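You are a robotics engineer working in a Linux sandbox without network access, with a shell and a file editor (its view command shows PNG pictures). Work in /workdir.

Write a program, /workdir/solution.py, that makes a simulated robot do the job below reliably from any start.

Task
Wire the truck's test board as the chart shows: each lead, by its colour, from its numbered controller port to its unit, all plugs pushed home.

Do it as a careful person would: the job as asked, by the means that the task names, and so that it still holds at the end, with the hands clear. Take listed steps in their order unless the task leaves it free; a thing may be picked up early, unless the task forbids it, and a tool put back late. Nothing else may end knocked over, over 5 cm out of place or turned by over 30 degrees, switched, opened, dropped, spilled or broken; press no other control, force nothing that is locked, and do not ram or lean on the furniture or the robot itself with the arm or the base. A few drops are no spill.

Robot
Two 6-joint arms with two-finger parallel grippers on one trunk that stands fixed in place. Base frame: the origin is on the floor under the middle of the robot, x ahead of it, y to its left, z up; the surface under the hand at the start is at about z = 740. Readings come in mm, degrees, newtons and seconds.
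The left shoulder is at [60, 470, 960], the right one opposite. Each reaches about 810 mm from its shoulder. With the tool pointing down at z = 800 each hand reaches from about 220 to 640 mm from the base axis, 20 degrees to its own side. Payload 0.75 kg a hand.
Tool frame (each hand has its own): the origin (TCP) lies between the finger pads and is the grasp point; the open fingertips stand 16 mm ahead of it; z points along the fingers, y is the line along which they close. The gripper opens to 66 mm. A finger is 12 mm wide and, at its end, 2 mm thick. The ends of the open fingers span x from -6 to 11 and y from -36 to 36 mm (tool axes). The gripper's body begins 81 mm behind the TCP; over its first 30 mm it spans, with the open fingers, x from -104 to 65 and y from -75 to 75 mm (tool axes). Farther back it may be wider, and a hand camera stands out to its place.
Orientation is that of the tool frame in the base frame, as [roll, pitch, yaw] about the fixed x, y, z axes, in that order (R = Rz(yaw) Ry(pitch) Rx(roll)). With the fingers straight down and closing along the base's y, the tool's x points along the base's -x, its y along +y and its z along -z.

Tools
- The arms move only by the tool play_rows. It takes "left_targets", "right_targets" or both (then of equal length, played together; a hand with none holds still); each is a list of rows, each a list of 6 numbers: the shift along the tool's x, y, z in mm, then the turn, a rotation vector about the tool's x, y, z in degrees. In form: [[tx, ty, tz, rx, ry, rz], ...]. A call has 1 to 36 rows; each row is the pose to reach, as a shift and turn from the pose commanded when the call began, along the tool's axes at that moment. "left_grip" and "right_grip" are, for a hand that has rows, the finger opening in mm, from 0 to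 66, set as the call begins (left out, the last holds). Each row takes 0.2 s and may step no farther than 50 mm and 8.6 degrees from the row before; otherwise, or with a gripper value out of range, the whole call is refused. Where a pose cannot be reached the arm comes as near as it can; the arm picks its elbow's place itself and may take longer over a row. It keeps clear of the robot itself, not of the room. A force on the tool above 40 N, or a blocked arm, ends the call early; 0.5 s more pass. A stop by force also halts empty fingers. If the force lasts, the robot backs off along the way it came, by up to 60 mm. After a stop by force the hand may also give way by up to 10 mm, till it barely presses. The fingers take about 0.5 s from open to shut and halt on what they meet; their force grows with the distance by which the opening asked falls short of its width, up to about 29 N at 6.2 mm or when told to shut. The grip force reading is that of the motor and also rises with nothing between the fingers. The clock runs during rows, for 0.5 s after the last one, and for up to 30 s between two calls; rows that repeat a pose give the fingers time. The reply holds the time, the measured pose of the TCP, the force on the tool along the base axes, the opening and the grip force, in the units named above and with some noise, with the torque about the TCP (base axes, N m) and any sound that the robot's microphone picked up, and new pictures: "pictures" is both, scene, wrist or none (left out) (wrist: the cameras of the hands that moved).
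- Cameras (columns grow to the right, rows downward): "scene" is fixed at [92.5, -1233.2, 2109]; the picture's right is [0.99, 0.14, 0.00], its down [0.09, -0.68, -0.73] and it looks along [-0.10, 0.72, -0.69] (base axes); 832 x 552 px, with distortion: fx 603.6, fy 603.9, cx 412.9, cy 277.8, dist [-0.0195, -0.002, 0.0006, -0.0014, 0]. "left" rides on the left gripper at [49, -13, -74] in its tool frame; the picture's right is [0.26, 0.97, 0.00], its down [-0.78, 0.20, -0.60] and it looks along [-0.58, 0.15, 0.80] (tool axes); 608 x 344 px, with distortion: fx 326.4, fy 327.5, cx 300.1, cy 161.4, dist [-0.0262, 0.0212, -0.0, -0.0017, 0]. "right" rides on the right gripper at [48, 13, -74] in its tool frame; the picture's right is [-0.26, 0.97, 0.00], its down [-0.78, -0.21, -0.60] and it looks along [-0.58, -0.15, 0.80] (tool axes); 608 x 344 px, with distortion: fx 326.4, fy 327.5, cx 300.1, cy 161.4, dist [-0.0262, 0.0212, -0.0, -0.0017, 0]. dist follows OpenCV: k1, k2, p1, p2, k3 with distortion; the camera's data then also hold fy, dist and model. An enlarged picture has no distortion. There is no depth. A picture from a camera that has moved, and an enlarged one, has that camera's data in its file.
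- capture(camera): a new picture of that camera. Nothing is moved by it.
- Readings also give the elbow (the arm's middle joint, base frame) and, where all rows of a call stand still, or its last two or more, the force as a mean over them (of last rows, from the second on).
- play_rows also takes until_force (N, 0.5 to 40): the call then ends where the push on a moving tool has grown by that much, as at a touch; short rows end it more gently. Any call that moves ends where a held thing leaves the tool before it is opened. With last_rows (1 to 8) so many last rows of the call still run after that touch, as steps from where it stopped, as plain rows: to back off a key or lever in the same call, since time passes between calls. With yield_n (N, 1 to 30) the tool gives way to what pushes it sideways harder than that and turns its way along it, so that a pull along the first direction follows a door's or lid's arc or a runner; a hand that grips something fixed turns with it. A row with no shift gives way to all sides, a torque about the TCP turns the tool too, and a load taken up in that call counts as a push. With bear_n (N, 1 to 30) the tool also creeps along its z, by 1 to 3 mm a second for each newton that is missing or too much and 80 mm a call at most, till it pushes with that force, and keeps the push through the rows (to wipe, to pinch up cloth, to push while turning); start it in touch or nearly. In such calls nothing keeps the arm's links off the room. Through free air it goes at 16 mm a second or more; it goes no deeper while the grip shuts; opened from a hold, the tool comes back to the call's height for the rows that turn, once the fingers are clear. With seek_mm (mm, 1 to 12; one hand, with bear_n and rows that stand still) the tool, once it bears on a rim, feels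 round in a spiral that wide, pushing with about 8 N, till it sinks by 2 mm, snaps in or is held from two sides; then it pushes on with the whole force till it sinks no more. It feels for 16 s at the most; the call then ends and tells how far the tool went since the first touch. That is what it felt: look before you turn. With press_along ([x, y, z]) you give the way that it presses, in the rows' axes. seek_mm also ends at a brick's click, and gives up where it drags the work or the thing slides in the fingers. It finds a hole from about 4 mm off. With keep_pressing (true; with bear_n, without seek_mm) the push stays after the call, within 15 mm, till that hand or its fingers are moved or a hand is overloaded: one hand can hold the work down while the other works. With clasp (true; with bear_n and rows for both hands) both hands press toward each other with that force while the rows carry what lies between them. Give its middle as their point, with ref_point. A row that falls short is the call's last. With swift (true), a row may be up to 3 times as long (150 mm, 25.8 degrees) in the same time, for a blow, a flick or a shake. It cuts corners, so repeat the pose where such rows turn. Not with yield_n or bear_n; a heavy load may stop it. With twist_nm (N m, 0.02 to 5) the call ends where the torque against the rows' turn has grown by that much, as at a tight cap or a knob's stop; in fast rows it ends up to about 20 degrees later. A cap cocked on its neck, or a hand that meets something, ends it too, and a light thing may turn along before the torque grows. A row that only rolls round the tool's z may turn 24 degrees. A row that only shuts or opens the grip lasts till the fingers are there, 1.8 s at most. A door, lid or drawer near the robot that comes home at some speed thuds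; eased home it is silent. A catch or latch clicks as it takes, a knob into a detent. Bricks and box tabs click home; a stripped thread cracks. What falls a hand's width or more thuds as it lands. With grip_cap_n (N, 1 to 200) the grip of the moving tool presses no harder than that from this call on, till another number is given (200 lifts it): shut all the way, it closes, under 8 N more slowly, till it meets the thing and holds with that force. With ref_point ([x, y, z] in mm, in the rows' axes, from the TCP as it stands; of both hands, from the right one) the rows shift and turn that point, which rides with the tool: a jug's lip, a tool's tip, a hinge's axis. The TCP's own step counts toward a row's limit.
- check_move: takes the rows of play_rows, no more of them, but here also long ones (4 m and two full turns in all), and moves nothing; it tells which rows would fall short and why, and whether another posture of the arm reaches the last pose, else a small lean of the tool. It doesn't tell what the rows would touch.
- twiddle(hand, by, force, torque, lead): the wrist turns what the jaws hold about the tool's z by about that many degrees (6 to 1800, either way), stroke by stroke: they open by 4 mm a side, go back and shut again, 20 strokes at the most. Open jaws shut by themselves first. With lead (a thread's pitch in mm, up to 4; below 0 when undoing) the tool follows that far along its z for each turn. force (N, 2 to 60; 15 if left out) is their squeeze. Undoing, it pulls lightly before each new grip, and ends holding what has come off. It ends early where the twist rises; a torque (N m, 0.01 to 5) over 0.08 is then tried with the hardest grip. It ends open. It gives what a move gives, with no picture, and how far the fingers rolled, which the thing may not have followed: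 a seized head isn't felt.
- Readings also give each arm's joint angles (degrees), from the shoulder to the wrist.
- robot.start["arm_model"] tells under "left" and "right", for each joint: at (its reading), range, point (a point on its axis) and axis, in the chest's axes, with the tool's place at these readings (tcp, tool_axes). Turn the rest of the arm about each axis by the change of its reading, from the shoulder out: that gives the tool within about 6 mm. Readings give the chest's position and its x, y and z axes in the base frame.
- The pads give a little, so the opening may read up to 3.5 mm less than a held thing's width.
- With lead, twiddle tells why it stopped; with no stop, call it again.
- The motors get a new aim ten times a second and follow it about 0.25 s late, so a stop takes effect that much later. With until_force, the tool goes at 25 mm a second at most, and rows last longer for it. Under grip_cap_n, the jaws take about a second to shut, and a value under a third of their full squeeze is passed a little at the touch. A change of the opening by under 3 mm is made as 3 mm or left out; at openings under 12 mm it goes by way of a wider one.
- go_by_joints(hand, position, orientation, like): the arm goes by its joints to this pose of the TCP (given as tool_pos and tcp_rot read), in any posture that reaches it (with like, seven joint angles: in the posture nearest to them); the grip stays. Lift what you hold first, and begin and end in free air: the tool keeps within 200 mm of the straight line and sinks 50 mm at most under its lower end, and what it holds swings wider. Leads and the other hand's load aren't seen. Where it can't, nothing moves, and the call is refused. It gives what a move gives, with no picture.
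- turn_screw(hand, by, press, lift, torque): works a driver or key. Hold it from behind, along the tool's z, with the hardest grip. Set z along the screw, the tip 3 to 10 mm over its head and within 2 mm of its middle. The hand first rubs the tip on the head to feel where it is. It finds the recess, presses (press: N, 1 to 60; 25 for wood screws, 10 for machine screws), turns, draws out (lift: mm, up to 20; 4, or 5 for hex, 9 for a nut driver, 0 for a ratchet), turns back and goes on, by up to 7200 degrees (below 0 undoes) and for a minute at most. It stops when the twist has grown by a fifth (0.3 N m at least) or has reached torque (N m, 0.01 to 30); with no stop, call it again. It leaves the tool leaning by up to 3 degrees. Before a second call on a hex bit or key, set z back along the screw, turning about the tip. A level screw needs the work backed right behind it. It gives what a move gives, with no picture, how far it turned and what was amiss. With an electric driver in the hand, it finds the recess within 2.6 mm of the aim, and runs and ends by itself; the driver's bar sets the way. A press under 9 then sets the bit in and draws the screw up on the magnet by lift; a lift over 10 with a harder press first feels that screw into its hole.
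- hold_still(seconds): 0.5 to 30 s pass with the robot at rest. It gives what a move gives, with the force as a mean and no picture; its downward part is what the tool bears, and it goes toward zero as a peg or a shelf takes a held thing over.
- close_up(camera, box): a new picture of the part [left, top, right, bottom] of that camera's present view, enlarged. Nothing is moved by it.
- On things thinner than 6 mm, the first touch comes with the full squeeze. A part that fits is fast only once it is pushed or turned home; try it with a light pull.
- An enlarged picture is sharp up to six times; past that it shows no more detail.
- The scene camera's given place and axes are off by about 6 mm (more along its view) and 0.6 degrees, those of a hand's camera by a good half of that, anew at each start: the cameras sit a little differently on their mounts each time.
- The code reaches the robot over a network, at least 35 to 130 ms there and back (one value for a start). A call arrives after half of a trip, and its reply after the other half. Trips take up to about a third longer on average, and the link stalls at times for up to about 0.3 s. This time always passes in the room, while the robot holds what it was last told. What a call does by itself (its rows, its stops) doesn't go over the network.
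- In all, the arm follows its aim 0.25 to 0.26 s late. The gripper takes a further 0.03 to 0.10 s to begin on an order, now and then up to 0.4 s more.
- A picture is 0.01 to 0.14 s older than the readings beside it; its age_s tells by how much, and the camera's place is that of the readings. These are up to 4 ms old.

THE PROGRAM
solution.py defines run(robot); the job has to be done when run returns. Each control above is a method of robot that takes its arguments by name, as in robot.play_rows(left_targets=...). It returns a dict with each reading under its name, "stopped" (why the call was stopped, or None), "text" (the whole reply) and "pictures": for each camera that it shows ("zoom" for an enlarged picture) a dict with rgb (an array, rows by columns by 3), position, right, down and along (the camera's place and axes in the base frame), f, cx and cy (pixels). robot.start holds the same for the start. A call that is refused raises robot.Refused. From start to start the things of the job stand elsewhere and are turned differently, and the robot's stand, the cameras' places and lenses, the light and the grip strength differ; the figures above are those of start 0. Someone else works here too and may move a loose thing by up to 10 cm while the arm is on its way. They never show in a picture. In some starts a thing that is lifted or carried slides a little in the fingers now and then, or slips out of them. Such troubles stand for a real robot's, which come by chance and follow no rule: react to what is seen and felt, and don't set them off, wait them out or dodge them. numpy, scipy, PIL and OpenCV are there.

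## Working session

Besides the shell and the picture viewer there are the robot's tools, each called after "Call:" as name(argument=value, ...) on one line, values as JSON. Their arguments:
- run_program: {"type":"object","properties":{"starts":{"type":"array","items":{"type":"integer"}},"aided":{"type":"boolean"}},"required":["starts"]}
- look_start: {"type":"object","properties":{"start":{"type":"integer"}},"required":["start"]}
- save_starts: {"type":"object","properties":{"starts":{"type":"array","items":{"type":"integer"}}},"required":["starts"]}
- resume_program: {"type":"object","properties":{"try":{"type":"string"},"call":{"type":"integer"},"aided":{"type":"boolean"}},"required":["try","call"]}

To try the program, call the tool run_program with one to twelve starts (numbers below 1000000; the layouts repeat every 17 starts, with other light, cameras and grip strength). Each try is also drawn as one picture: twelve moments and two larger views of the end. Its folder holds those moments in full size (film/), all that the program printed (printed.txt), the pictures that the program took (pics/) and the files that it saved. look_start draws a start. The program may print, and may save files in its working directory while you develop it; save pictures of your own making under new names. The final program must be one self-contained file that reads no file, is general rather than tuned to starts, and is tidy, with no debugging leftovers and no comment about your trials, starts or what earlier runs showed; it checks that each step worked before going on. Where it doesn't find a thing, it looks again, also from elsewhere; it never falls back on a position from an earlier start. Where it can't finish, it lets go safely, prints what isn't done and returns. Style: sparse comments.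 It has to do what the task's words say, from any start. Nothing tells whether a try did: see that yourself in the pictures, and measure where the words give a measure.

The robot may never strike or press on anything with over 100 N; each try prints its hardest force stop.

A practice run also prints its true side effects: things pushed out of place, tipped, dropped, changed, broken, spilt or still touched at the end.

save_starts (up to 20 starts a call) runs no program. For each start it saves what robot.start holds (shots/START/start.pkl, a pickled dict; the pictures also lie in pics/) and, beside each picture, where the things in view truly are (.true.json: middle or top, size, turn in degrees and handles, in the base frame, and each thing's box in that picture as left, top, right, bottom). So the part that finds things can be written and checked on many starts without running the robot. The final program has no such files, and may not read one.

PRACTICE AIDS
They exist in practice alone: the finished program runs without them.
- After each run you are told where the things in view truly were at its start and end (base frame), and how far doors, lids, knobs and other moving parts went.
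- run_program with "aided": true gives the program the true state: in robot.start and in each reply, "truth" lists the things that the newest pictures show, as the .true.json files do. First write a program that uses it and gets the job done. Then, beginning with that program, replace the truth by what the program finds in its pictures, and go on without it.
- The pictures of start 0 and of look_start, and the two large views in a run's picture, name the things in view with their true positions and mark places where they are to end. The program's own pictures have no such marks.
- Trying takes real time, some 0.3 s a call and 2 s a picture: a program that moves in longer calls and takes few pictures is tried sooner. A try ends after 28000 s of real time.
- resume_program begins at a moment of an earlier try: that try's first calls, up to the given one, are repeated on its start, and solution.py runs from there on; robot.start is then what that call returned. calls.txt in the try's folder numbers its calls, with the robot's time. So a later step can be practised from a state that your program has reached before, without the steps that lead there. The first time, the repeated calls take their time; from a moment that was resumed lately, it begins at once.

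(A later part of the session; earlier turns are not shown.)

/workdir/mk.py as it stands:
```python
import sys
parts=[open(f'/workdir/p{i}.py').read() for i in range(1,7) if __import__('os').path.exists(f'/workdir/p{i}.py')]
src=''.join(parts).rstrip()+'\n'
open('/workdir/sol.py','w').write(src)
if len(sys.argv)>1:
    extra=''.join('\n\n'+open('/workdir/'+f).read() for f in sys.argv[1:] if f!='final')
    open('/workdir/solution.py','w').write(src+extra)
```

```bash
cd /workdir && python mk.py dev.py dev2.py && wc -l solution.py sol.py && python -c "import ast;ast.parse(open('solution.py').read())" && cat dev2.py | head -80
```

```text
  1806 solution.py
  1670 sol.py
  3476 total
def gs(g): return ['none'] if g is None else [g[:3, 3], 'slant', round(heading(g[::2, 0]), 1)]
def true_plug(s, colour, near):
    T = [t for t in (s.link.truth or []) if t['name'] == colour + ' plug']
    if not T: return ''
    t = min(T, key=lambda t: norm(np.array(t['centre']) - near)); return f"true {t['centre']} tilt {t['tilt']}"
def last(s):
    d = VIEWS[-1].get('draw', [])
    return ' '.join(f'{x[3]:.2f}/{x[4]}' for x in d[-5:])
def sspy(name, show):
    spy(Job, name, show); setattr(Job, name, staticmethod(getattr(Job, name)))
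spy(Job, 'plan', lambda r, s: [f'{m.cost:.1f} {m.arm.name[0]} {ps(m.plug)} {m.style} ->{m.socket if m.spot is None else (m.spot[:2, 3].round(), round(heading(m.spot[:, 0])))};' for m in r[:1]] + [len(r)])
spy(Job, 'close_look', lambda r, s, a, p: [r and ps(r), last(s), true_plug(s, p.colour, p.pose[:3, 3])])
spy(Job, 'in_hand', lambda r, s, a, c, e: gs(r) + ['gap', a.gap, last(s)])
spy(Job, 'take', lambda r, *a: [r is not None])
sspy('withdraw', lambda r, *a: [r])
spy(Job, 'carry', lambda r, s, a, p: [r, a.q.round(), a.gap])
spy(Job, 'watch', lambda r, s, a, *k: [r, s.other(a).q.round()])
spy(Job, 'sight_plug', lambda r, s, a, c, g, k, *h, **kw: ['none', last(s)] if r is None else ['d', (a.pose @ r - a.pose @ g)[:3, 3].round(1), round(difference(g, r)[4], 1), 'tip', (place(inv(s.board) @ a.pose @ r, (21, 0, 0)) - SOCKETS[k]).round(1), last(s), true_plug(s, c, a.pose[:3, 3])])
spy(Job, 'seat_gap', lambda r, s, a, p, k, *b: [r and round(r, 1), last(s), true_plug(s, p.colour, place(s.board, SOCKETS[k]))])
spy(Job, 'lay_down', lambda r, *a: [])
spy(Job, 'plug_in', lambda r, *a: [r is not None])
spy(Job, 'pinches', lambda r, *a: [r])
spy(Job, 'inspect', lambda r, s, k: [k, r])
spy(Job, 'press_again', lambda r, s, *a: a)
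sspy('touch_down', lambda r, a, p: [round(r, 1)])
sspy('enters', lambda r, a, p: [r, (a.pose - p)[:3, 3].round(1)])
FORCE = [0]
sspy('push', lambda r, *a: [r, FORCE[0]])
def pr(r, a, p, f):
    FORCE[0] = f if f > 1 else FORCE[0]; return [f, 'err', (a.pose - p[-1])[:3, 3], 'F', r.get(a.name + '_mean force'), a.gap]
spy(Arm, 'press', pr)
spy(Arm, 'move', lambda r, a, p, *k, **kw: [r, a.name[0], p[:3, 3].round(), 'err', (a.pose - p)[:3, 3].round(1)])
spy(Arm, 'grip', lambda r, a, g: [g, a.gap, a.reading('grasp_force')])
_run = run
T0 = time.time()
def run(robot):
    try:
        _run(robot)
    except Exception:
        traceback.print_exc(file=LOG); print('crash')
    finally:
        dump(); LOG.flush()
        print(len(BENCH[0].seated), 'seated', f'{time.time() - T0:.0f}s cpu {time.process_time():.0f}s')
```

```bash
cd /workdir && cat p6.py
```

```text
# ---------------------------------------------------------------- choosing the next move

Move = namedtuple('Move', 'cost arm plug style socket spot')
SLANTS = {28: 0, 22: .6, 34: .6, 17: 2.5}  # slant of the fingers to the plug: its cost
OPEN = 26
SLACK_REACH = 270  # how far from its socket the free plug of a lead comes to lie
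TABLE_FRONT = 255  # nothing is laid down nearer to the robot's stand
LOOSE_SPAN = 345  # how far apart the plugs of a loose lead lie


class Planner(Bench):

    def __init__(self, robot):
        super().__init__(robot)
        self.wiring, self.tried = {}, []

    def open_sockets(self, colour):
        return [socket for socket in self.wiring[colour] if socket not in self.seated]

    def mates(self, plug):
        return [mate for mate in self.loose if mate.colour == plug.colour and mate is not plug]

    def clutter(self, plug):
        """0 where a plug lies clear, 1 where another lead crosses it, 2 where one runs along it."""
        grade = 0
        for colour, points in self.cables.items():
            x, y, _ = place(inv(plug.pose), points).T
            near = (np.abs(x) < 12) & (np.abs(y) < OPEN / 2 + 4)
            if colour != plug.colour and near.sum() > 1:
                grade = max(grade, 1 + (np.ptp(x[near]) > 14))
        return grade

    def grasp_pose(self, arm, plug, hold):
        """The tool pose for a grasp, raised a little where the board is in the way, or None."""
        too_low = max(0, self.level + 6 - plug.pose[2, 3])
        for rise in (0, 2, 4, 6) if self.perched(plug) else (0,):
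            tool = shifted(plug.pose @ inv(hold), rise * UP)
            q = arm.inverse(tool)
            if arm.strain(q) < np.inf:
                spheres = arm.spheres(q, OPEN) + (0, 0, too_low, 0)
                if self.board_room(spheres) > 1.5 and stand_room(spheres) > 0:
                    return tool
        return None

    def grasp_cost(self, arm, plug, hold):
        tool = self.grasp_pose(arm, plug, hold)
        if tool is None:
            return np.inf
        q = arm.inverse(tool)
        spheres = arm.spheres(q, OPEN)
        cost = arm.strain(q) + arm.strain(arm.inverse(shifted(tool, 100 * UP)))
        cost += tool[2, 3] - (plug.pose @ inv(hold))[2, 3]
        for other in self.loose:
            if other.colour != plug.colour:
                local = place(inv(other.pose), spheres[:, :3])
                gaps = box_distance(local, [((-19, -6, -6), (21, 6, 6))]) - spheres[:, 3]
                cost += 6 * (gaps.min() < 2)
        return cost + 2 * max(0, 1 - self.board_room(spheres) / 20) + (0, 2, 8)[self.clutter(plug)]

    def insertion(self, arm, socket, hold):
        """The cost and azimuth of the best way for an arm to push a plug into a socket."""
        options = [(np.inf, 0)]
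        for azimuth in range(-48, 49, 12):
            home = self.board @ upright(socket, azimuth)
            q = arm.inverse(home @ inv(hold))
            cost = arm.strain(q) + arm.strain(arm.inverse(self.lead_in(home) @ inv(hold)))
            if cost < np.inf:
                spheres = arm.spheres(q, 20)
                room = self.board_room(spheres[spheres[:, 2] > home[2, 3] - 2])
                if room > 3 and self.board_room(spheres) > 0:
                    options.append((cost + abs(azimuth + 10 * arm.side) / 40, azimuth))
        return min(options)

    @staticmethod
    def lead_in(home):
        return home @ frame((-38, 0, 65))

    def trailing(self, plug, socket):
        """Where a lead's free plug will lie once its other plug is in a socket."""
        anchor = self.on_board(*SOCKETS[socket])
        away = (plug.pose[:3, 3] - anchor)[:2]
        spot = anchor[:2] + away * min(norm(away) + 40, SLACK_REACH) / norm(away)
        swing = -np.sign(away[1]) * np.clip((norm(away) - 340) / 4, -25, 0)
        return plug._replace(pose=flat(*spot, self.level + 6, heading(away) + swing))

    def repeats(self, arm, plug, style):
        """A cost for grasps that were tried at this place before."""
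        return sum(2 + 2 * (move.arm is arm) + 2 * (move.style == style)
                   for move in self.tried if coincide(move.plug, plug))

    def direct_moves(self, plug, insertions, sockets):
        for arm, (slant, cost), socket in itertools.product(self.arms, SLANTS.items(), sockets):
            if (arm, slant, socket) not in insertions:
                insertions[arm, slant, socket] = self.insertion(arm, socket, held(slant))[0]
            cost += insertions[arm, slant, socket] + self.repeats(arm, plug, (slant,))
            if cost < np.inf:
                cost += self.grasp_cost(arm, plug, held(slant))
            if cost < np.inf:
                yield Move(cost, arm, plug, (slant,), socket, None)

    def resting_places(self, plug, insertions):
        """Places with the lead drawn out from which a plug can be plugged in, by cost."""
        sockets = self.open_sockets(plug.colour)
        fixed = [self.on_board(*SOCKETS[s]) for s in self.wiring[plug.colour] if s not in sockets]
        anchors = fixed + [mate.pose[:3, 3] for mate in self.mates(plug)]
        behind = np.maximum(place(plug.pose, (-LOOSE_SPAN, 0, 0)), (TABLE_FRONT, -np.inf, 0))
        anchor = (anchors + [behind])[0]
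        reaches = [SLACK_REACH] if fixed else LOOSE_SPAN + np.array([5, 40, 75])
        places = []
        for azimuth, reach in itertools.product(range(0, 360, 10), reaches):
            spot = flat(*anchor[:2], self.level + 6, azimuth) @ frame((reach, 0, 0))
            x, y, _ = place(inv(self.board), spot[:3, 3])
            if spot[0, 3] > TABLE_FRONT and x < -115 and -330 < spot[1, 3] < 240:
                onward = self.direct_moves(plug._replace(pose=spot), insertions, sockets)
                cost = min((move.cost for move in onward), default=np.inf)
                places.append((cost + norm((spot - plug.pose)[:3, 3]) / 150, spot))
        return sorted((item for item in places if item[0] < np.inf), key=lambda item: item[0])

    def detours(self, plug, insertions):
        """Moves that lay a plug down where it can be taken better."""
        places = [(cost, spot) for cost, spot in self.resting_places(plug, insertions)
                  if norm((spot - plug.pose)[:3, 3]) > 30]
        styles = itertools.product((28, 14, 0, -14, -28), (0, -25, 25), (0, 180))
        for style, arm in itertools.product(styles, self.arms):
            taking = self.grasp_cost(arm, plug, held(*style)) + self.repeats(arm, plug, style)
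            taking += abs(style[0] - 14) / 20 + abs(style[1]) / 8 + style[2] / 30
            for cost, spot in places * bool(taking < np.inf):
                cost += 8 + taking + self.grasp_cost(arm, plug._replace(pose=spot), held(*style))
                if cost < np.inf:
                    yield Move(cost - 20 * self.perched(plug), arm, plug, style, None, spot)

    def sequel(self, move, insertions):
        """The cost of what a lead's first move leaves to be done with its other plug."""
        rest = [socket for socket in self.open_sockets(move.plug.colour) if socket != move.socket]
        mates = self.mates(move.plug)
        if len(rest) != 1 or not mates:
            return 15
        mate = mates[0] if self.perched(mates[0]) else self.trailing(mates[0], move.socket)
        x, y, _ = place(inv(self.board), mate.pose[:3, 3])
        cramped = np.clip((x + 135) / 10, 0, 12) + max(0, abs(y) - 270) / 20
        return min([12] + [m.cost for m in self.direct_moves(mate, insertions, rest)]) + cramped

    def turn_cost(self, colour):
        """A begun lead comes first, then leads that lie on top, and short spans before long."""
        if self.lacks(colour) == 1:
            return -40
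        buried = sum(self.crossings.count((upper, colour)) > self.crossings.count((colour, upper))
                     for upper in self.wiring if self.lacks(upper))
        port, unit = self.wiring[colour]
        return 20 * buried + norm(SOCKETS[port] - SOCKETS[unit]) / 30

    def plan(self):
        """The possible moves, best first."""
        insertions, options = {}, []
        for plug in self.loose:
            sockets = [] if self.perched(plug) else self.open_sockets(plug.colour)
            moves = list(self.direct_moves(plug, insertions, sockets))
            if min((move.cost for move in moves), default=np.inf) > 14:
                moves += self.detours(plug, insertions)
            sequels = {}
            for move in moves:
                if move.socket not in sequels:
                    sequels[move.socket] = self.sequel(move, insertions)
                cost = move.cost + sequels[move.socket] + self.turn_cost(plug.colour)
                options.append(move._replace(cost=cost))
        return sorted(options, key=lambda move: move.cost)

    def next_move(self, side):
        """Looks at the leads, ever more widely, till there is a move. None if there isn't."""
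        wanted = {colour: self.lacks(colour) for colour in self.wiring}
        begun = {colour: 1 for colour in wanted if wanted[colour] == 1}
        for counts in (begun or wanted, wanted, dict.fromkeys(wanted, np.inf)):
            self.survey(counts, side)
            moves = self.plan()
            if moves:
                return moves[0]
            side = -side
        return None


# ---------------------------------------------------------------- taking and carrying a plug

class Handler(Planner):

    def close_look(self, arm, plug):
        """The plug's pose from the hand's camera above it, or None if it isn't there."""
        view = arm.view(plug.pose[:3, 3], 1.6)
        found = [other for other in self.plugs_in(view, plug.colour) if apart(plug, other) < 30]
        if not found:
            self.missed.append(plug)
            return None
        self.cables = {colour: cable_points(view, colour, self.level, self.hidden())
                       for colour in LEAD_COLOURS}
        plug = max(found, key=lambda other: other.score)
        spread = (5, 5, 5, 15, 10, 8) if self.perched(plug) else (3, 3, 1.5, 1, 3, 5)
        fit = fit_plug(view, plug.colour, plug.pose, spread, 1, (6, 4, 3))
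        return plug._replace(pose=levelled(fit.pose))

    def in_hand(self, arm, colour, expected):
        """The pose of the held plug in the tool frame, or None if it isn't seen in the fingers."""
        if not arm.holding:
            return None
        view = arm.view(place(arm.pose, expected[:3, 3]), 1.8)
        view.blockers = [place(view.tool, finger(-arm.side, arm.gap))]
        guesses = [view.tool @ expected @ frame((along, 0, 0)) for along in (0, -7, 7)]
        fits = [view.fit(plug_shape(colour), lambda x: guess @ nudge(x), (4, .7, 1.5, 1, 3, 1), 1,
                         (12, 7, 4, 3), search=24) for guess in guesses]
        best = max(fits, key=lambda fit: fit.count)
        return inv(view.tool) @ best.pose if best.support > .5 else None

    def well_held(self, arm, grip, hold, socket):
        """Whether a plug sits in the fingers near enough to the planned way to be plugged in."""
        if grip is None or not arm.holding:
            return False
        along, _, across, _, slant, _ = np.abs(difference(hold, grip))
        return (along < 7 and across < 6.5
                and (slant < 14 or slant < 22 and self.insertion(arm, socket, grip)[0] < np.inf))

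    def pinches(self, arm, colour, grip):
        """Lifts the held plug and moves it aside. True if another lead rides along."""
        inward = -np.sign(place(inv(self.board), arm.pose[:3, 3])[1]) * self.board[:3, 1]
        riding = True
        for shift in (45 * UP, 20 * UP + 30 * inward):
            arm.move(shifted(arm.pose, shift), pace=16)
            view = arm.view(place(arm.pose, grip[:3, 3]), 1.8)
            depth = view.depth(place(view.tool, grip[:3, 3]))
            hidden = self.hidden() + [place(view.tool @ grip, BODY)]
            riding &= np.array([opened(cable_mask(view, other, hidden, depth), 3.2 * view.f / depth)
                                for other in LEAD_COLOURS if other != colour])
        return riding.sum() * (depth / view.f) ** 2 > 35

    def rise(self, arm):
        """Lifts the hand into free air."""
        pose = arm.pose
        for inward in (0, .1, .25):
            shift = (arm.shoulder - pose[:3, 3]) * inward
            shift[2] = max(0, self.level + 190 - pose[2, 3])
            if arm.move(shifted(pose, shift)):
                return

    def approach(self, arm, plug, hold):
        """Brings the open fingers over a plug. Gives the plug as seen from there, or None."""
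        self.park(self.other(arm))
        tool = self.grasp_pose(arm, plug, hold)
        above = [arm.inverse(shifted(tool, UP * (self.level + height - tool[2, 3])))
                 for height in (185, 150, 115)]
        if not any(self.travel(arm, q, 66) for q in above if arm.strain(q) < np.inf):
            return None
        for height, gap in ((60, 44), (28, OPEN + 6)):
            tool = plug.pose @ inv(hold)
            ahead = tool[:3, 0] * (1, 1, 0) * max(0, .45 - tool[2, 0])
            if not arm.move(shifted(tool, height * (UP + ahead)), gap):
                return None
            plug = self.close_look(arm, plug)
            if plug is None or self.grasp_pose(arm, plug, hold) is None:
                return None
        return plug

    def take(self, arm, plug, hold, socket):
        """Picks a plug up. Gives its pose in the tool frame, or None with the hand in free air."""
        plug = self.approach(arm, plug, hold)
        if plug:
            tool = self.grasp_pose(arm, plug, hold)
            crowded = self.clutter(plug) > 0 or self.perched(plug)
            arm.move(shifted(tool, 12 * UP), OPEN, pace=8)
            for rise in (2, 4, 5.5) if self.clutter(plug) else (0,):
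                arm.move(shifted(tool, rise * UP), pace=5, learn=False)
                arm.grip(0)
                grasped, grip = arm.pose, None
                if arm.gap > 3:
                    arm.lift(15)
                    grip = inv(grasped) @ plug.pose
                    if socket is not None:
                        expected = hold @ frame((0, 0, tool[2, 3] - grasped[2, 3]))
                        grip = self.in_hand(arm, plug.colour, expected)
                        grip = grip if self.well_held(arm, grip, hold, socket) else None
                    if grip is not None and not (crowded and self.pinches(arm, plug.colour, grip)):
                        return grip
                    arm.move(grasped, pace=8, learn=False)
                arm.grip(OPEN)
                if grip is None:
                    break
                arm.lift(8)
        self.rise(arm)
        return None

    def carry(self, arm, pose):
        """Lifts a held plug and swings it to a tool pose. True if it arrived."""
        def room(path):
            spheres = np.vstack([arm.spheres(q, 12) for q in path[1:]])
            height = (spheres[:, 2] - spheres[:, 3]).min() - self.level
            return min(self.board_room(spheres), height - 8, 12)

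        arm.lift(self.level + 95 - arm.pose[2, 3], pace=22)
        paths = [arm.swing(arm.q, arm.inverse(pose), rise) for rise in (15, 45, 80, 120)]
        path = max(paths, key=room)
        return room(path) > 5 and arm.follow(path, pace=18)

    def lay_down(self, arm, spots, hold):
        """Puts a held plug on the first of some places that the hand gets to, and lets go."""
        self.park(self.other(arm))
        for spot in spots:
            tool = self.grasp_pose(arm, Plug(None, spot, 1), hold)
            if arm.gap > 3 and tool is not None and self.carry(arm, shifted(tool, 60 * UP)):
                arm.move(shifted(tool, 3 * UP), pace=12, learn=False)
                break
        arm.grip(OPEN)
        self.rise(arm)


# ---------------------------------------------------------------- plugging in

HOME = .9  # the most that a plug which is home seems to stand proud
MOST_MOVES = 24


class Job(Handler):

    def __init__(self, robot):
        super().__init__(robot)
        self.holders = {}  # socket: the arm that pushed its plug, and the way to hold that plug

    def watch(self, holder, socket, azimuth):
        """Brings the other hand's camera to a clear side view of a socket."""
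        arm, target = self.other(holder), self.on_board(*SOCKETS[socket] + 10 * UP)
        spheres = holder.spheres(holder.q, 12)
        spheres = spheres[norm(spheres[:, :3] - target, axis=1) > 45]

        def blocked(q):
            ray = np.linspace(target, (arm.forward(q) @ arm.mount)[:3, 3], 30)[2:]
            past = (norm(ray[:, None] - spheres[:, :3], axis=2) - spheres[:, 3]).min()
            past = min(past, self.board_room(np.c_[ray, np.zeros(len(ray))]))
            return max(0, 16 - past) / 2

        return self.face(arm, target, azimuth, 10, 340, blocked)

    def side_view(self, arm, socket, colour, plug_pose):
        """An enlarged picture of a plug at a socket, its camera's pose set by the board in it."""
        target, other = self.on_board(*SOCKETS[socket] + 12 * UP), self.other(arm)
        view = arm.view(target, min(5, norm(target - (arm.pose @ arm.mount)[:3, 3]) / 115))
        own, fingers = view.blockers, other.fingers()
        view.blockers = own + fingers + [place(other.pose, PALM), place(plug_pose, BODY)]
        fit = fit_board(view, self.board, .6, self.free_sockets(), search=36)
        if fit.support < (.28 if fit.count > 50 else .35):
            return None
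        view.blockers = own
        view.displace(self.board @ inv(fit.pose))
        view.blockers.append(min(fingers, key=lambda points: norm(points.mean(0) - view.eye)))
        view.veil = self.other_leads(view, colour)
        return view

    def sight_plug(self, holder, colour, grip, socket, spread):
        """The held plug's pose in the tool frame by the other hand's picture, or None.

        The spread tells how far off it may be, along the base's axes.
        """
        tool = holder.pose
        view = self.side_view(self.other(holder), socket, colour, tool @ grip)
        if view is None:
            return None
        fit = fit_plug(view, colour, tool @ grip, (*spread, 1, 4, .1), 1, (7, 5, 3, 3), search=30)
        return inv(tool) @ fit.pose if fit.support > .45 and fit.count > 20 else None

    def seat_gap(self, arm, plug, socket):
        """How far a plug stands above home, from an arm's camera; None if it isn't seen there."""
        home = self.board @ plug.pose
        view = self.side_view(arm, socket, plug.colour, home)
        if view is None:
            return None
        fits = [fit_plug(view, plug.colour, shifted(home, gap * UP), (.4, .4, 3, 15, 2, 2), 1,
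                         (8, 5, 3, 3)) for gap in (0, 3, 6, 9)]
        best = max(fits, key=lambda fit: fit.count)
        return best.pose[2, 3] - home[2, 3] if best.support > .5 else None

    @staticmethod
    def touch_down(arm, pose):
        """Lowers the pin till it stands on something. Gives how far below a tool pose that is."""
        arm.move(shifted(pose, 5 * UP), pace=5)
        for _ in range(4):
            before = arm.pose
            arm.press([shifted(pose, (before[2, 3] - pose[2, 3] - 2) * UP)], 4)
            if before[2, 3] - arm.pose[2, 3] < 1.5:
                break
        return pose[2, 3] - arm.pose[2, 3]

    @staticmethod
    def enters(arm, rim):
        """Lowers the pin past the tool pose at which it would touch the rim. True if it sinks."""
        for height in (12, 6, 2.5, 2, 1.5):
            if height > 2 or norm((arm.pose - rim)[:2, 3]) > .8:
                arm.move(shifted(rim, height * UP), pace=max(2, height / 2.5))
        arm.move(shifted(rim, -1.3 * UP), pace=2, learn=False)
        for force in (3.5, 7):
            arm.press([shifted(arm.pose, -UP)], force)
        return arm.holding and rim[2, 3] - arm.pose[2, 3] > 2

    @staticmethod
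    def push(arm, grip):
        """Pushes ever harder, rocking the plug about its pin. True if it snaps in."""
        start = arm.pose
        pin = frame(place(start @ grip, (16, 0, 0)))
        cone = [3.5 * turn((0, 0, azimuth))[0] for azimuth in range(0, 361, 30)]
        rocking = [pivoted(start, pin, lean) for lean in cone] + [start]
        for force in (10, 14, 14, 18, 21, 24, 27):
            sink = (arm.pose[2, 3] - start[2, 3] - 1) * UP
            poses = rocking if force > 10 else [start]
            reply = arm.press([shifted(pose, sink) for pose in poses], force)
            snapped = any(sound in reply['text'] for sound in ('snap', 'click'))
            if snapped or reply['stopped'] or arm.pose[2, 3] < start[2, 3] - 9:
                break
        if snapped and not reply['stopped']:
            arm.press([shifted(start, (arm.pose[2, 3] - start[2, 3] - 1) * UP)], force + 4)
        arm.press([arm.pose], 1)
        return snapped

    def drive_home(self, arm, plug, grip, socket):
        """Pushes an entered plug home, gripping it anew if the fingers slide. True if it is in."""
        start, home = arm.pose, self.board @ plug.pose
        for _ in range(3):
            if self.push(arm, grip):
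                return True
            gap = self.seat_gap(self.other(arm), plug, socket)
            if gap is None or gap > 4.5:
                return False
            if gap < .8:
                break
            arm.grip(18)
            arm.move(shifted(start, (home[2, 3] + gap + 1 - (start @ grip)[2, 3]) * UP), pace=3)
            arm.grip(0)
        return True

    @staticmethod
    def withdraw(arm, rim):
        """Draws the pin out of a socket, leaning the plug while it sticks. True if it came free."""
        arm.relax()
        start, mouth = arm.pose, rim @ frame((21, 0, 0))
        for lean in (0, -10, -20, 6, 12):
            tool = pivoted(start, mouth, (0, lean, 0))
            if lean:
                arm.move(tool, pace=3, learn=False)
            arm.move(shifted(tool, 9 * UP), pace=3, learn=False)
            if arm.pose[2, 3] > tool[2, 3] + 4.5:
                return True
        arm.move(start, pace=3, learn=False)
        return False

    def plug_in(self, arm, plug, grip, socket):
        """Takes a held plug from the lead-in to home. Gives its pose in the tool frame, or None.

        The pin first touches down beside the socket: that gives its height, and with the
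        height known the side view gives its place. After repeated misses the aim is varied.
        """
        rim = shifted(self.board @ plug.pose, 10 * UP)
        arm.move(shifted(rim, 14 * UP) @ inv(grip), pace=12)
        for angle, guesses in ((75, (0, 0, 2.5)), (55, (0, 0, -2.5)), (105, (0, 2.5, 5))):
            self.watch(arm, socket, heading(-rim[:3, 2]) + angle * arm.side)
            seen = self.sight_plug(arm, plug.colour, grip, socket, (2.5, 2.5, 1))
            if not arm.holding:
                break
            if seen is None:
                before = self.board
                self.track_board(self.other(arm).view())
                if self.board is not before:
                    break
                continue
            grip = seen
            sunk = self.touch_down(arm, shifted(rim, -9 * self.board[:3, 0]) @ inv(grip))
            grip = inv(arm.pose) @ shifted(arm.pose @ grip, sunk * UP)
            for ahead in guesses:
                seen = self.sight_plug(arm, plug.colour, grip, socket, (2.5, 2.5, .2))
                arm.relax()
                arm.lift(14)
                if seen is None or not arm.holding:
                    break
                grip = seen @ frame((0, 0, -ahead))
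                if self.enters(arm, rim @ inv(grip)):
                    stays = self.drive_home(arm, plug, grip, socket) or not self.withdraw(arm, rim)
                    return grip if stays else None
            arm.relax()
            arm.lift((rim @ inv(grip))[2, 3] + 14 - arm.pose[2, 3])
            grip = self.in_hand(arm, plug.colour, grip)
            if not self.well_held(arm, grip, held(28), socket):
                break
        return None

    @staticmethod
    def way_out(tool, home):
        """Tool poses by which the open fingers draw back from a standing plug."""
        return [shifted(tool, home[:3, 2] * back + up * UP)
                for back, up in ((12, 4), (60, 26), (100, 56))]

    def let_go(self, arm, home):
        arm.grip(22)
        for pose, pace in zip(self.way_out(arm.pose, home), (6, 14, 18)):
            arm.move(pose, pace=pace)

    def press_again(self, socket, gap):
        """Takes hold of a plug that stands proud and pushes it once more."""
        plug, (arm, grip) = self.seated[socket], self.holders[socket]
        home = self.board @ plug.pose
        tool = shifted(home, gap * UP) @ inv(grip)
        way = self.way_out(tool, home)[::-1]
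        self.park(self.other(arm))
        if self.travel(arm, arm.inverse(shifted(way[0], 90 * UP)), 22):
            if all(arm.move(pose, pace=pace) for pose, pace in zip(way + [tool], (18, 14, 10, 4))):
                arm.grip(0)
                if arm.holding and gap > 2:
                    self.push(arm, grip)
                elif arm.holding:
                    for force in (12, 20, 1):
                        arm.press([shifted(arm.pose, -UP * (force > 1))], force)
            self.let_go(arm, home)
            self.rise(arm)

    def inspect(self, socket):
        """How far a plug stands above home: the least of some views, or None if none shows it."""
        arm, gaps = self.arms[int(SOCKETS[socket][1] < 0)], []
        self.park(self.other(arm))
        for azimuth in (-50, 0, -90, 40):
            if self.face(arm, self.on_board(*SOCKETS[socket]), azimuth * arm.side, 20, 300):
                gaps += [self.seat_gap(arm, self.seated[socket], socket)]
                gaps = [gap for gap in gaps if gap is not None]
                if gaps and (gaps[-1] < HOME or len(gaps) == 2):
                    break
        return min(gaps, default=None)

    def confirm(self, socket):
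        """Checks a plug by sight and pushes it again if need be. One that is gone is loose."""
        for chances in (2, 1, 0):
            gap = self.inspect(socket)
            if gap is None:
                del self.seated[socket]
            if gap is None or gap < HOME or not chances:
                return gap is not None and gap < HOME
            self.press_again(socket, gap)

    def deliver(self, move, grip):
        """Carries a held plug to its socket, plugs it in and checks it. False if it isn't in."""
        arm, socket, hold = move.arm, move.socket, held(*move.style)
        cost, azimuth = self.insertion(arm, socket, grip)
        if cost == np.inf:
            cost, azimuth = self.insertion(arm, socket, hold)
        plug = Plug(move.plug.colour, upright(socket, azimuth), 1)
        home = self.board @ plug.pose
        if cost == np.inf or not self.carry(arm, self.lead_in(home) @ inv(grip)):
            return False
        seen = self.in_hand(arm, plug.colour, grip)
        grip = grip if seen is None else seen
        if not self.well_held(arm, grip, hold, socket):
            return False
        grip = self.plug_in(arm, plug, grip, socket)
        if grip is None:
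            return False
        self.let_go(arm, home)
        self.seated[socket], self.holders[socket] = plug, (arm, frame(hold[:3, 3], grip[:3, :3]))
        gap = self.seat_gap(self.other(arm), plug, socket)
        self.park(self.other(arm))
        self.rise(arm)
        if gap is None or gap > HOME:
            self.confirm(socket)
        return True

    def perform(self, move):
        """Takes a plug and plugs it in, or else lays it on the table."""
        self.tried.append(move)
        hold, detour = held(*move.style), move.socket is None
        grip = self.take(move.arm, move.plug, hold, move.socket)
        if grip is not None and (detour or not self.deliver(move, grip)):
            spots = [spot for _, spot in self.resting_places(move.plug, {})]
            self.lay_down(move.arm, [move.spot] * detour + spots + [move.plug.pose], hold)

    def wire(self):
        """Plugs in all leads and looks them over. Gives the sockets that aren't done."""
        side, doubtful = 1, []
        for _ in range(MOST_MOVES):
            if not self.free_sockets():
                in_line = sorted(SOCKETS, key=lambda socket: SOCKETS[socket][1])
                doubtful = [socket for socket in in_line if not self.confirm(socket)]
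            move = self.next_move(side) if self.free_sockets() else None
            if move is None:
                break
            self.perform(move)
            side = move.arm.side
        return doubtful + self.free_sockets()

    def work(self):
        """Does the job. Gives what isn't done."""
        if not any(self.calibrate() for _ in range(3)):
            return ['the test board was not found, so no lead is plugged in']
        self.wiring = self.read_chart()
        if not self.wiring:
            return ['the chart could not be read, so no lead is plugged in']
        undone = self.wire()
        return [f'the {colour} lead is not home in {name}'
                for colour, (port, unit) in self.wiring.items()
                for socket, name in ((port, f'port {port}'), (unit, f'the {unit} unit'))
                if socket in undone]


def run(robot):
    job = Job(robot)
    for failure in job.work():
        print('Not done:', failure)
    for arm in job.arms:
        job.park(arm)
```

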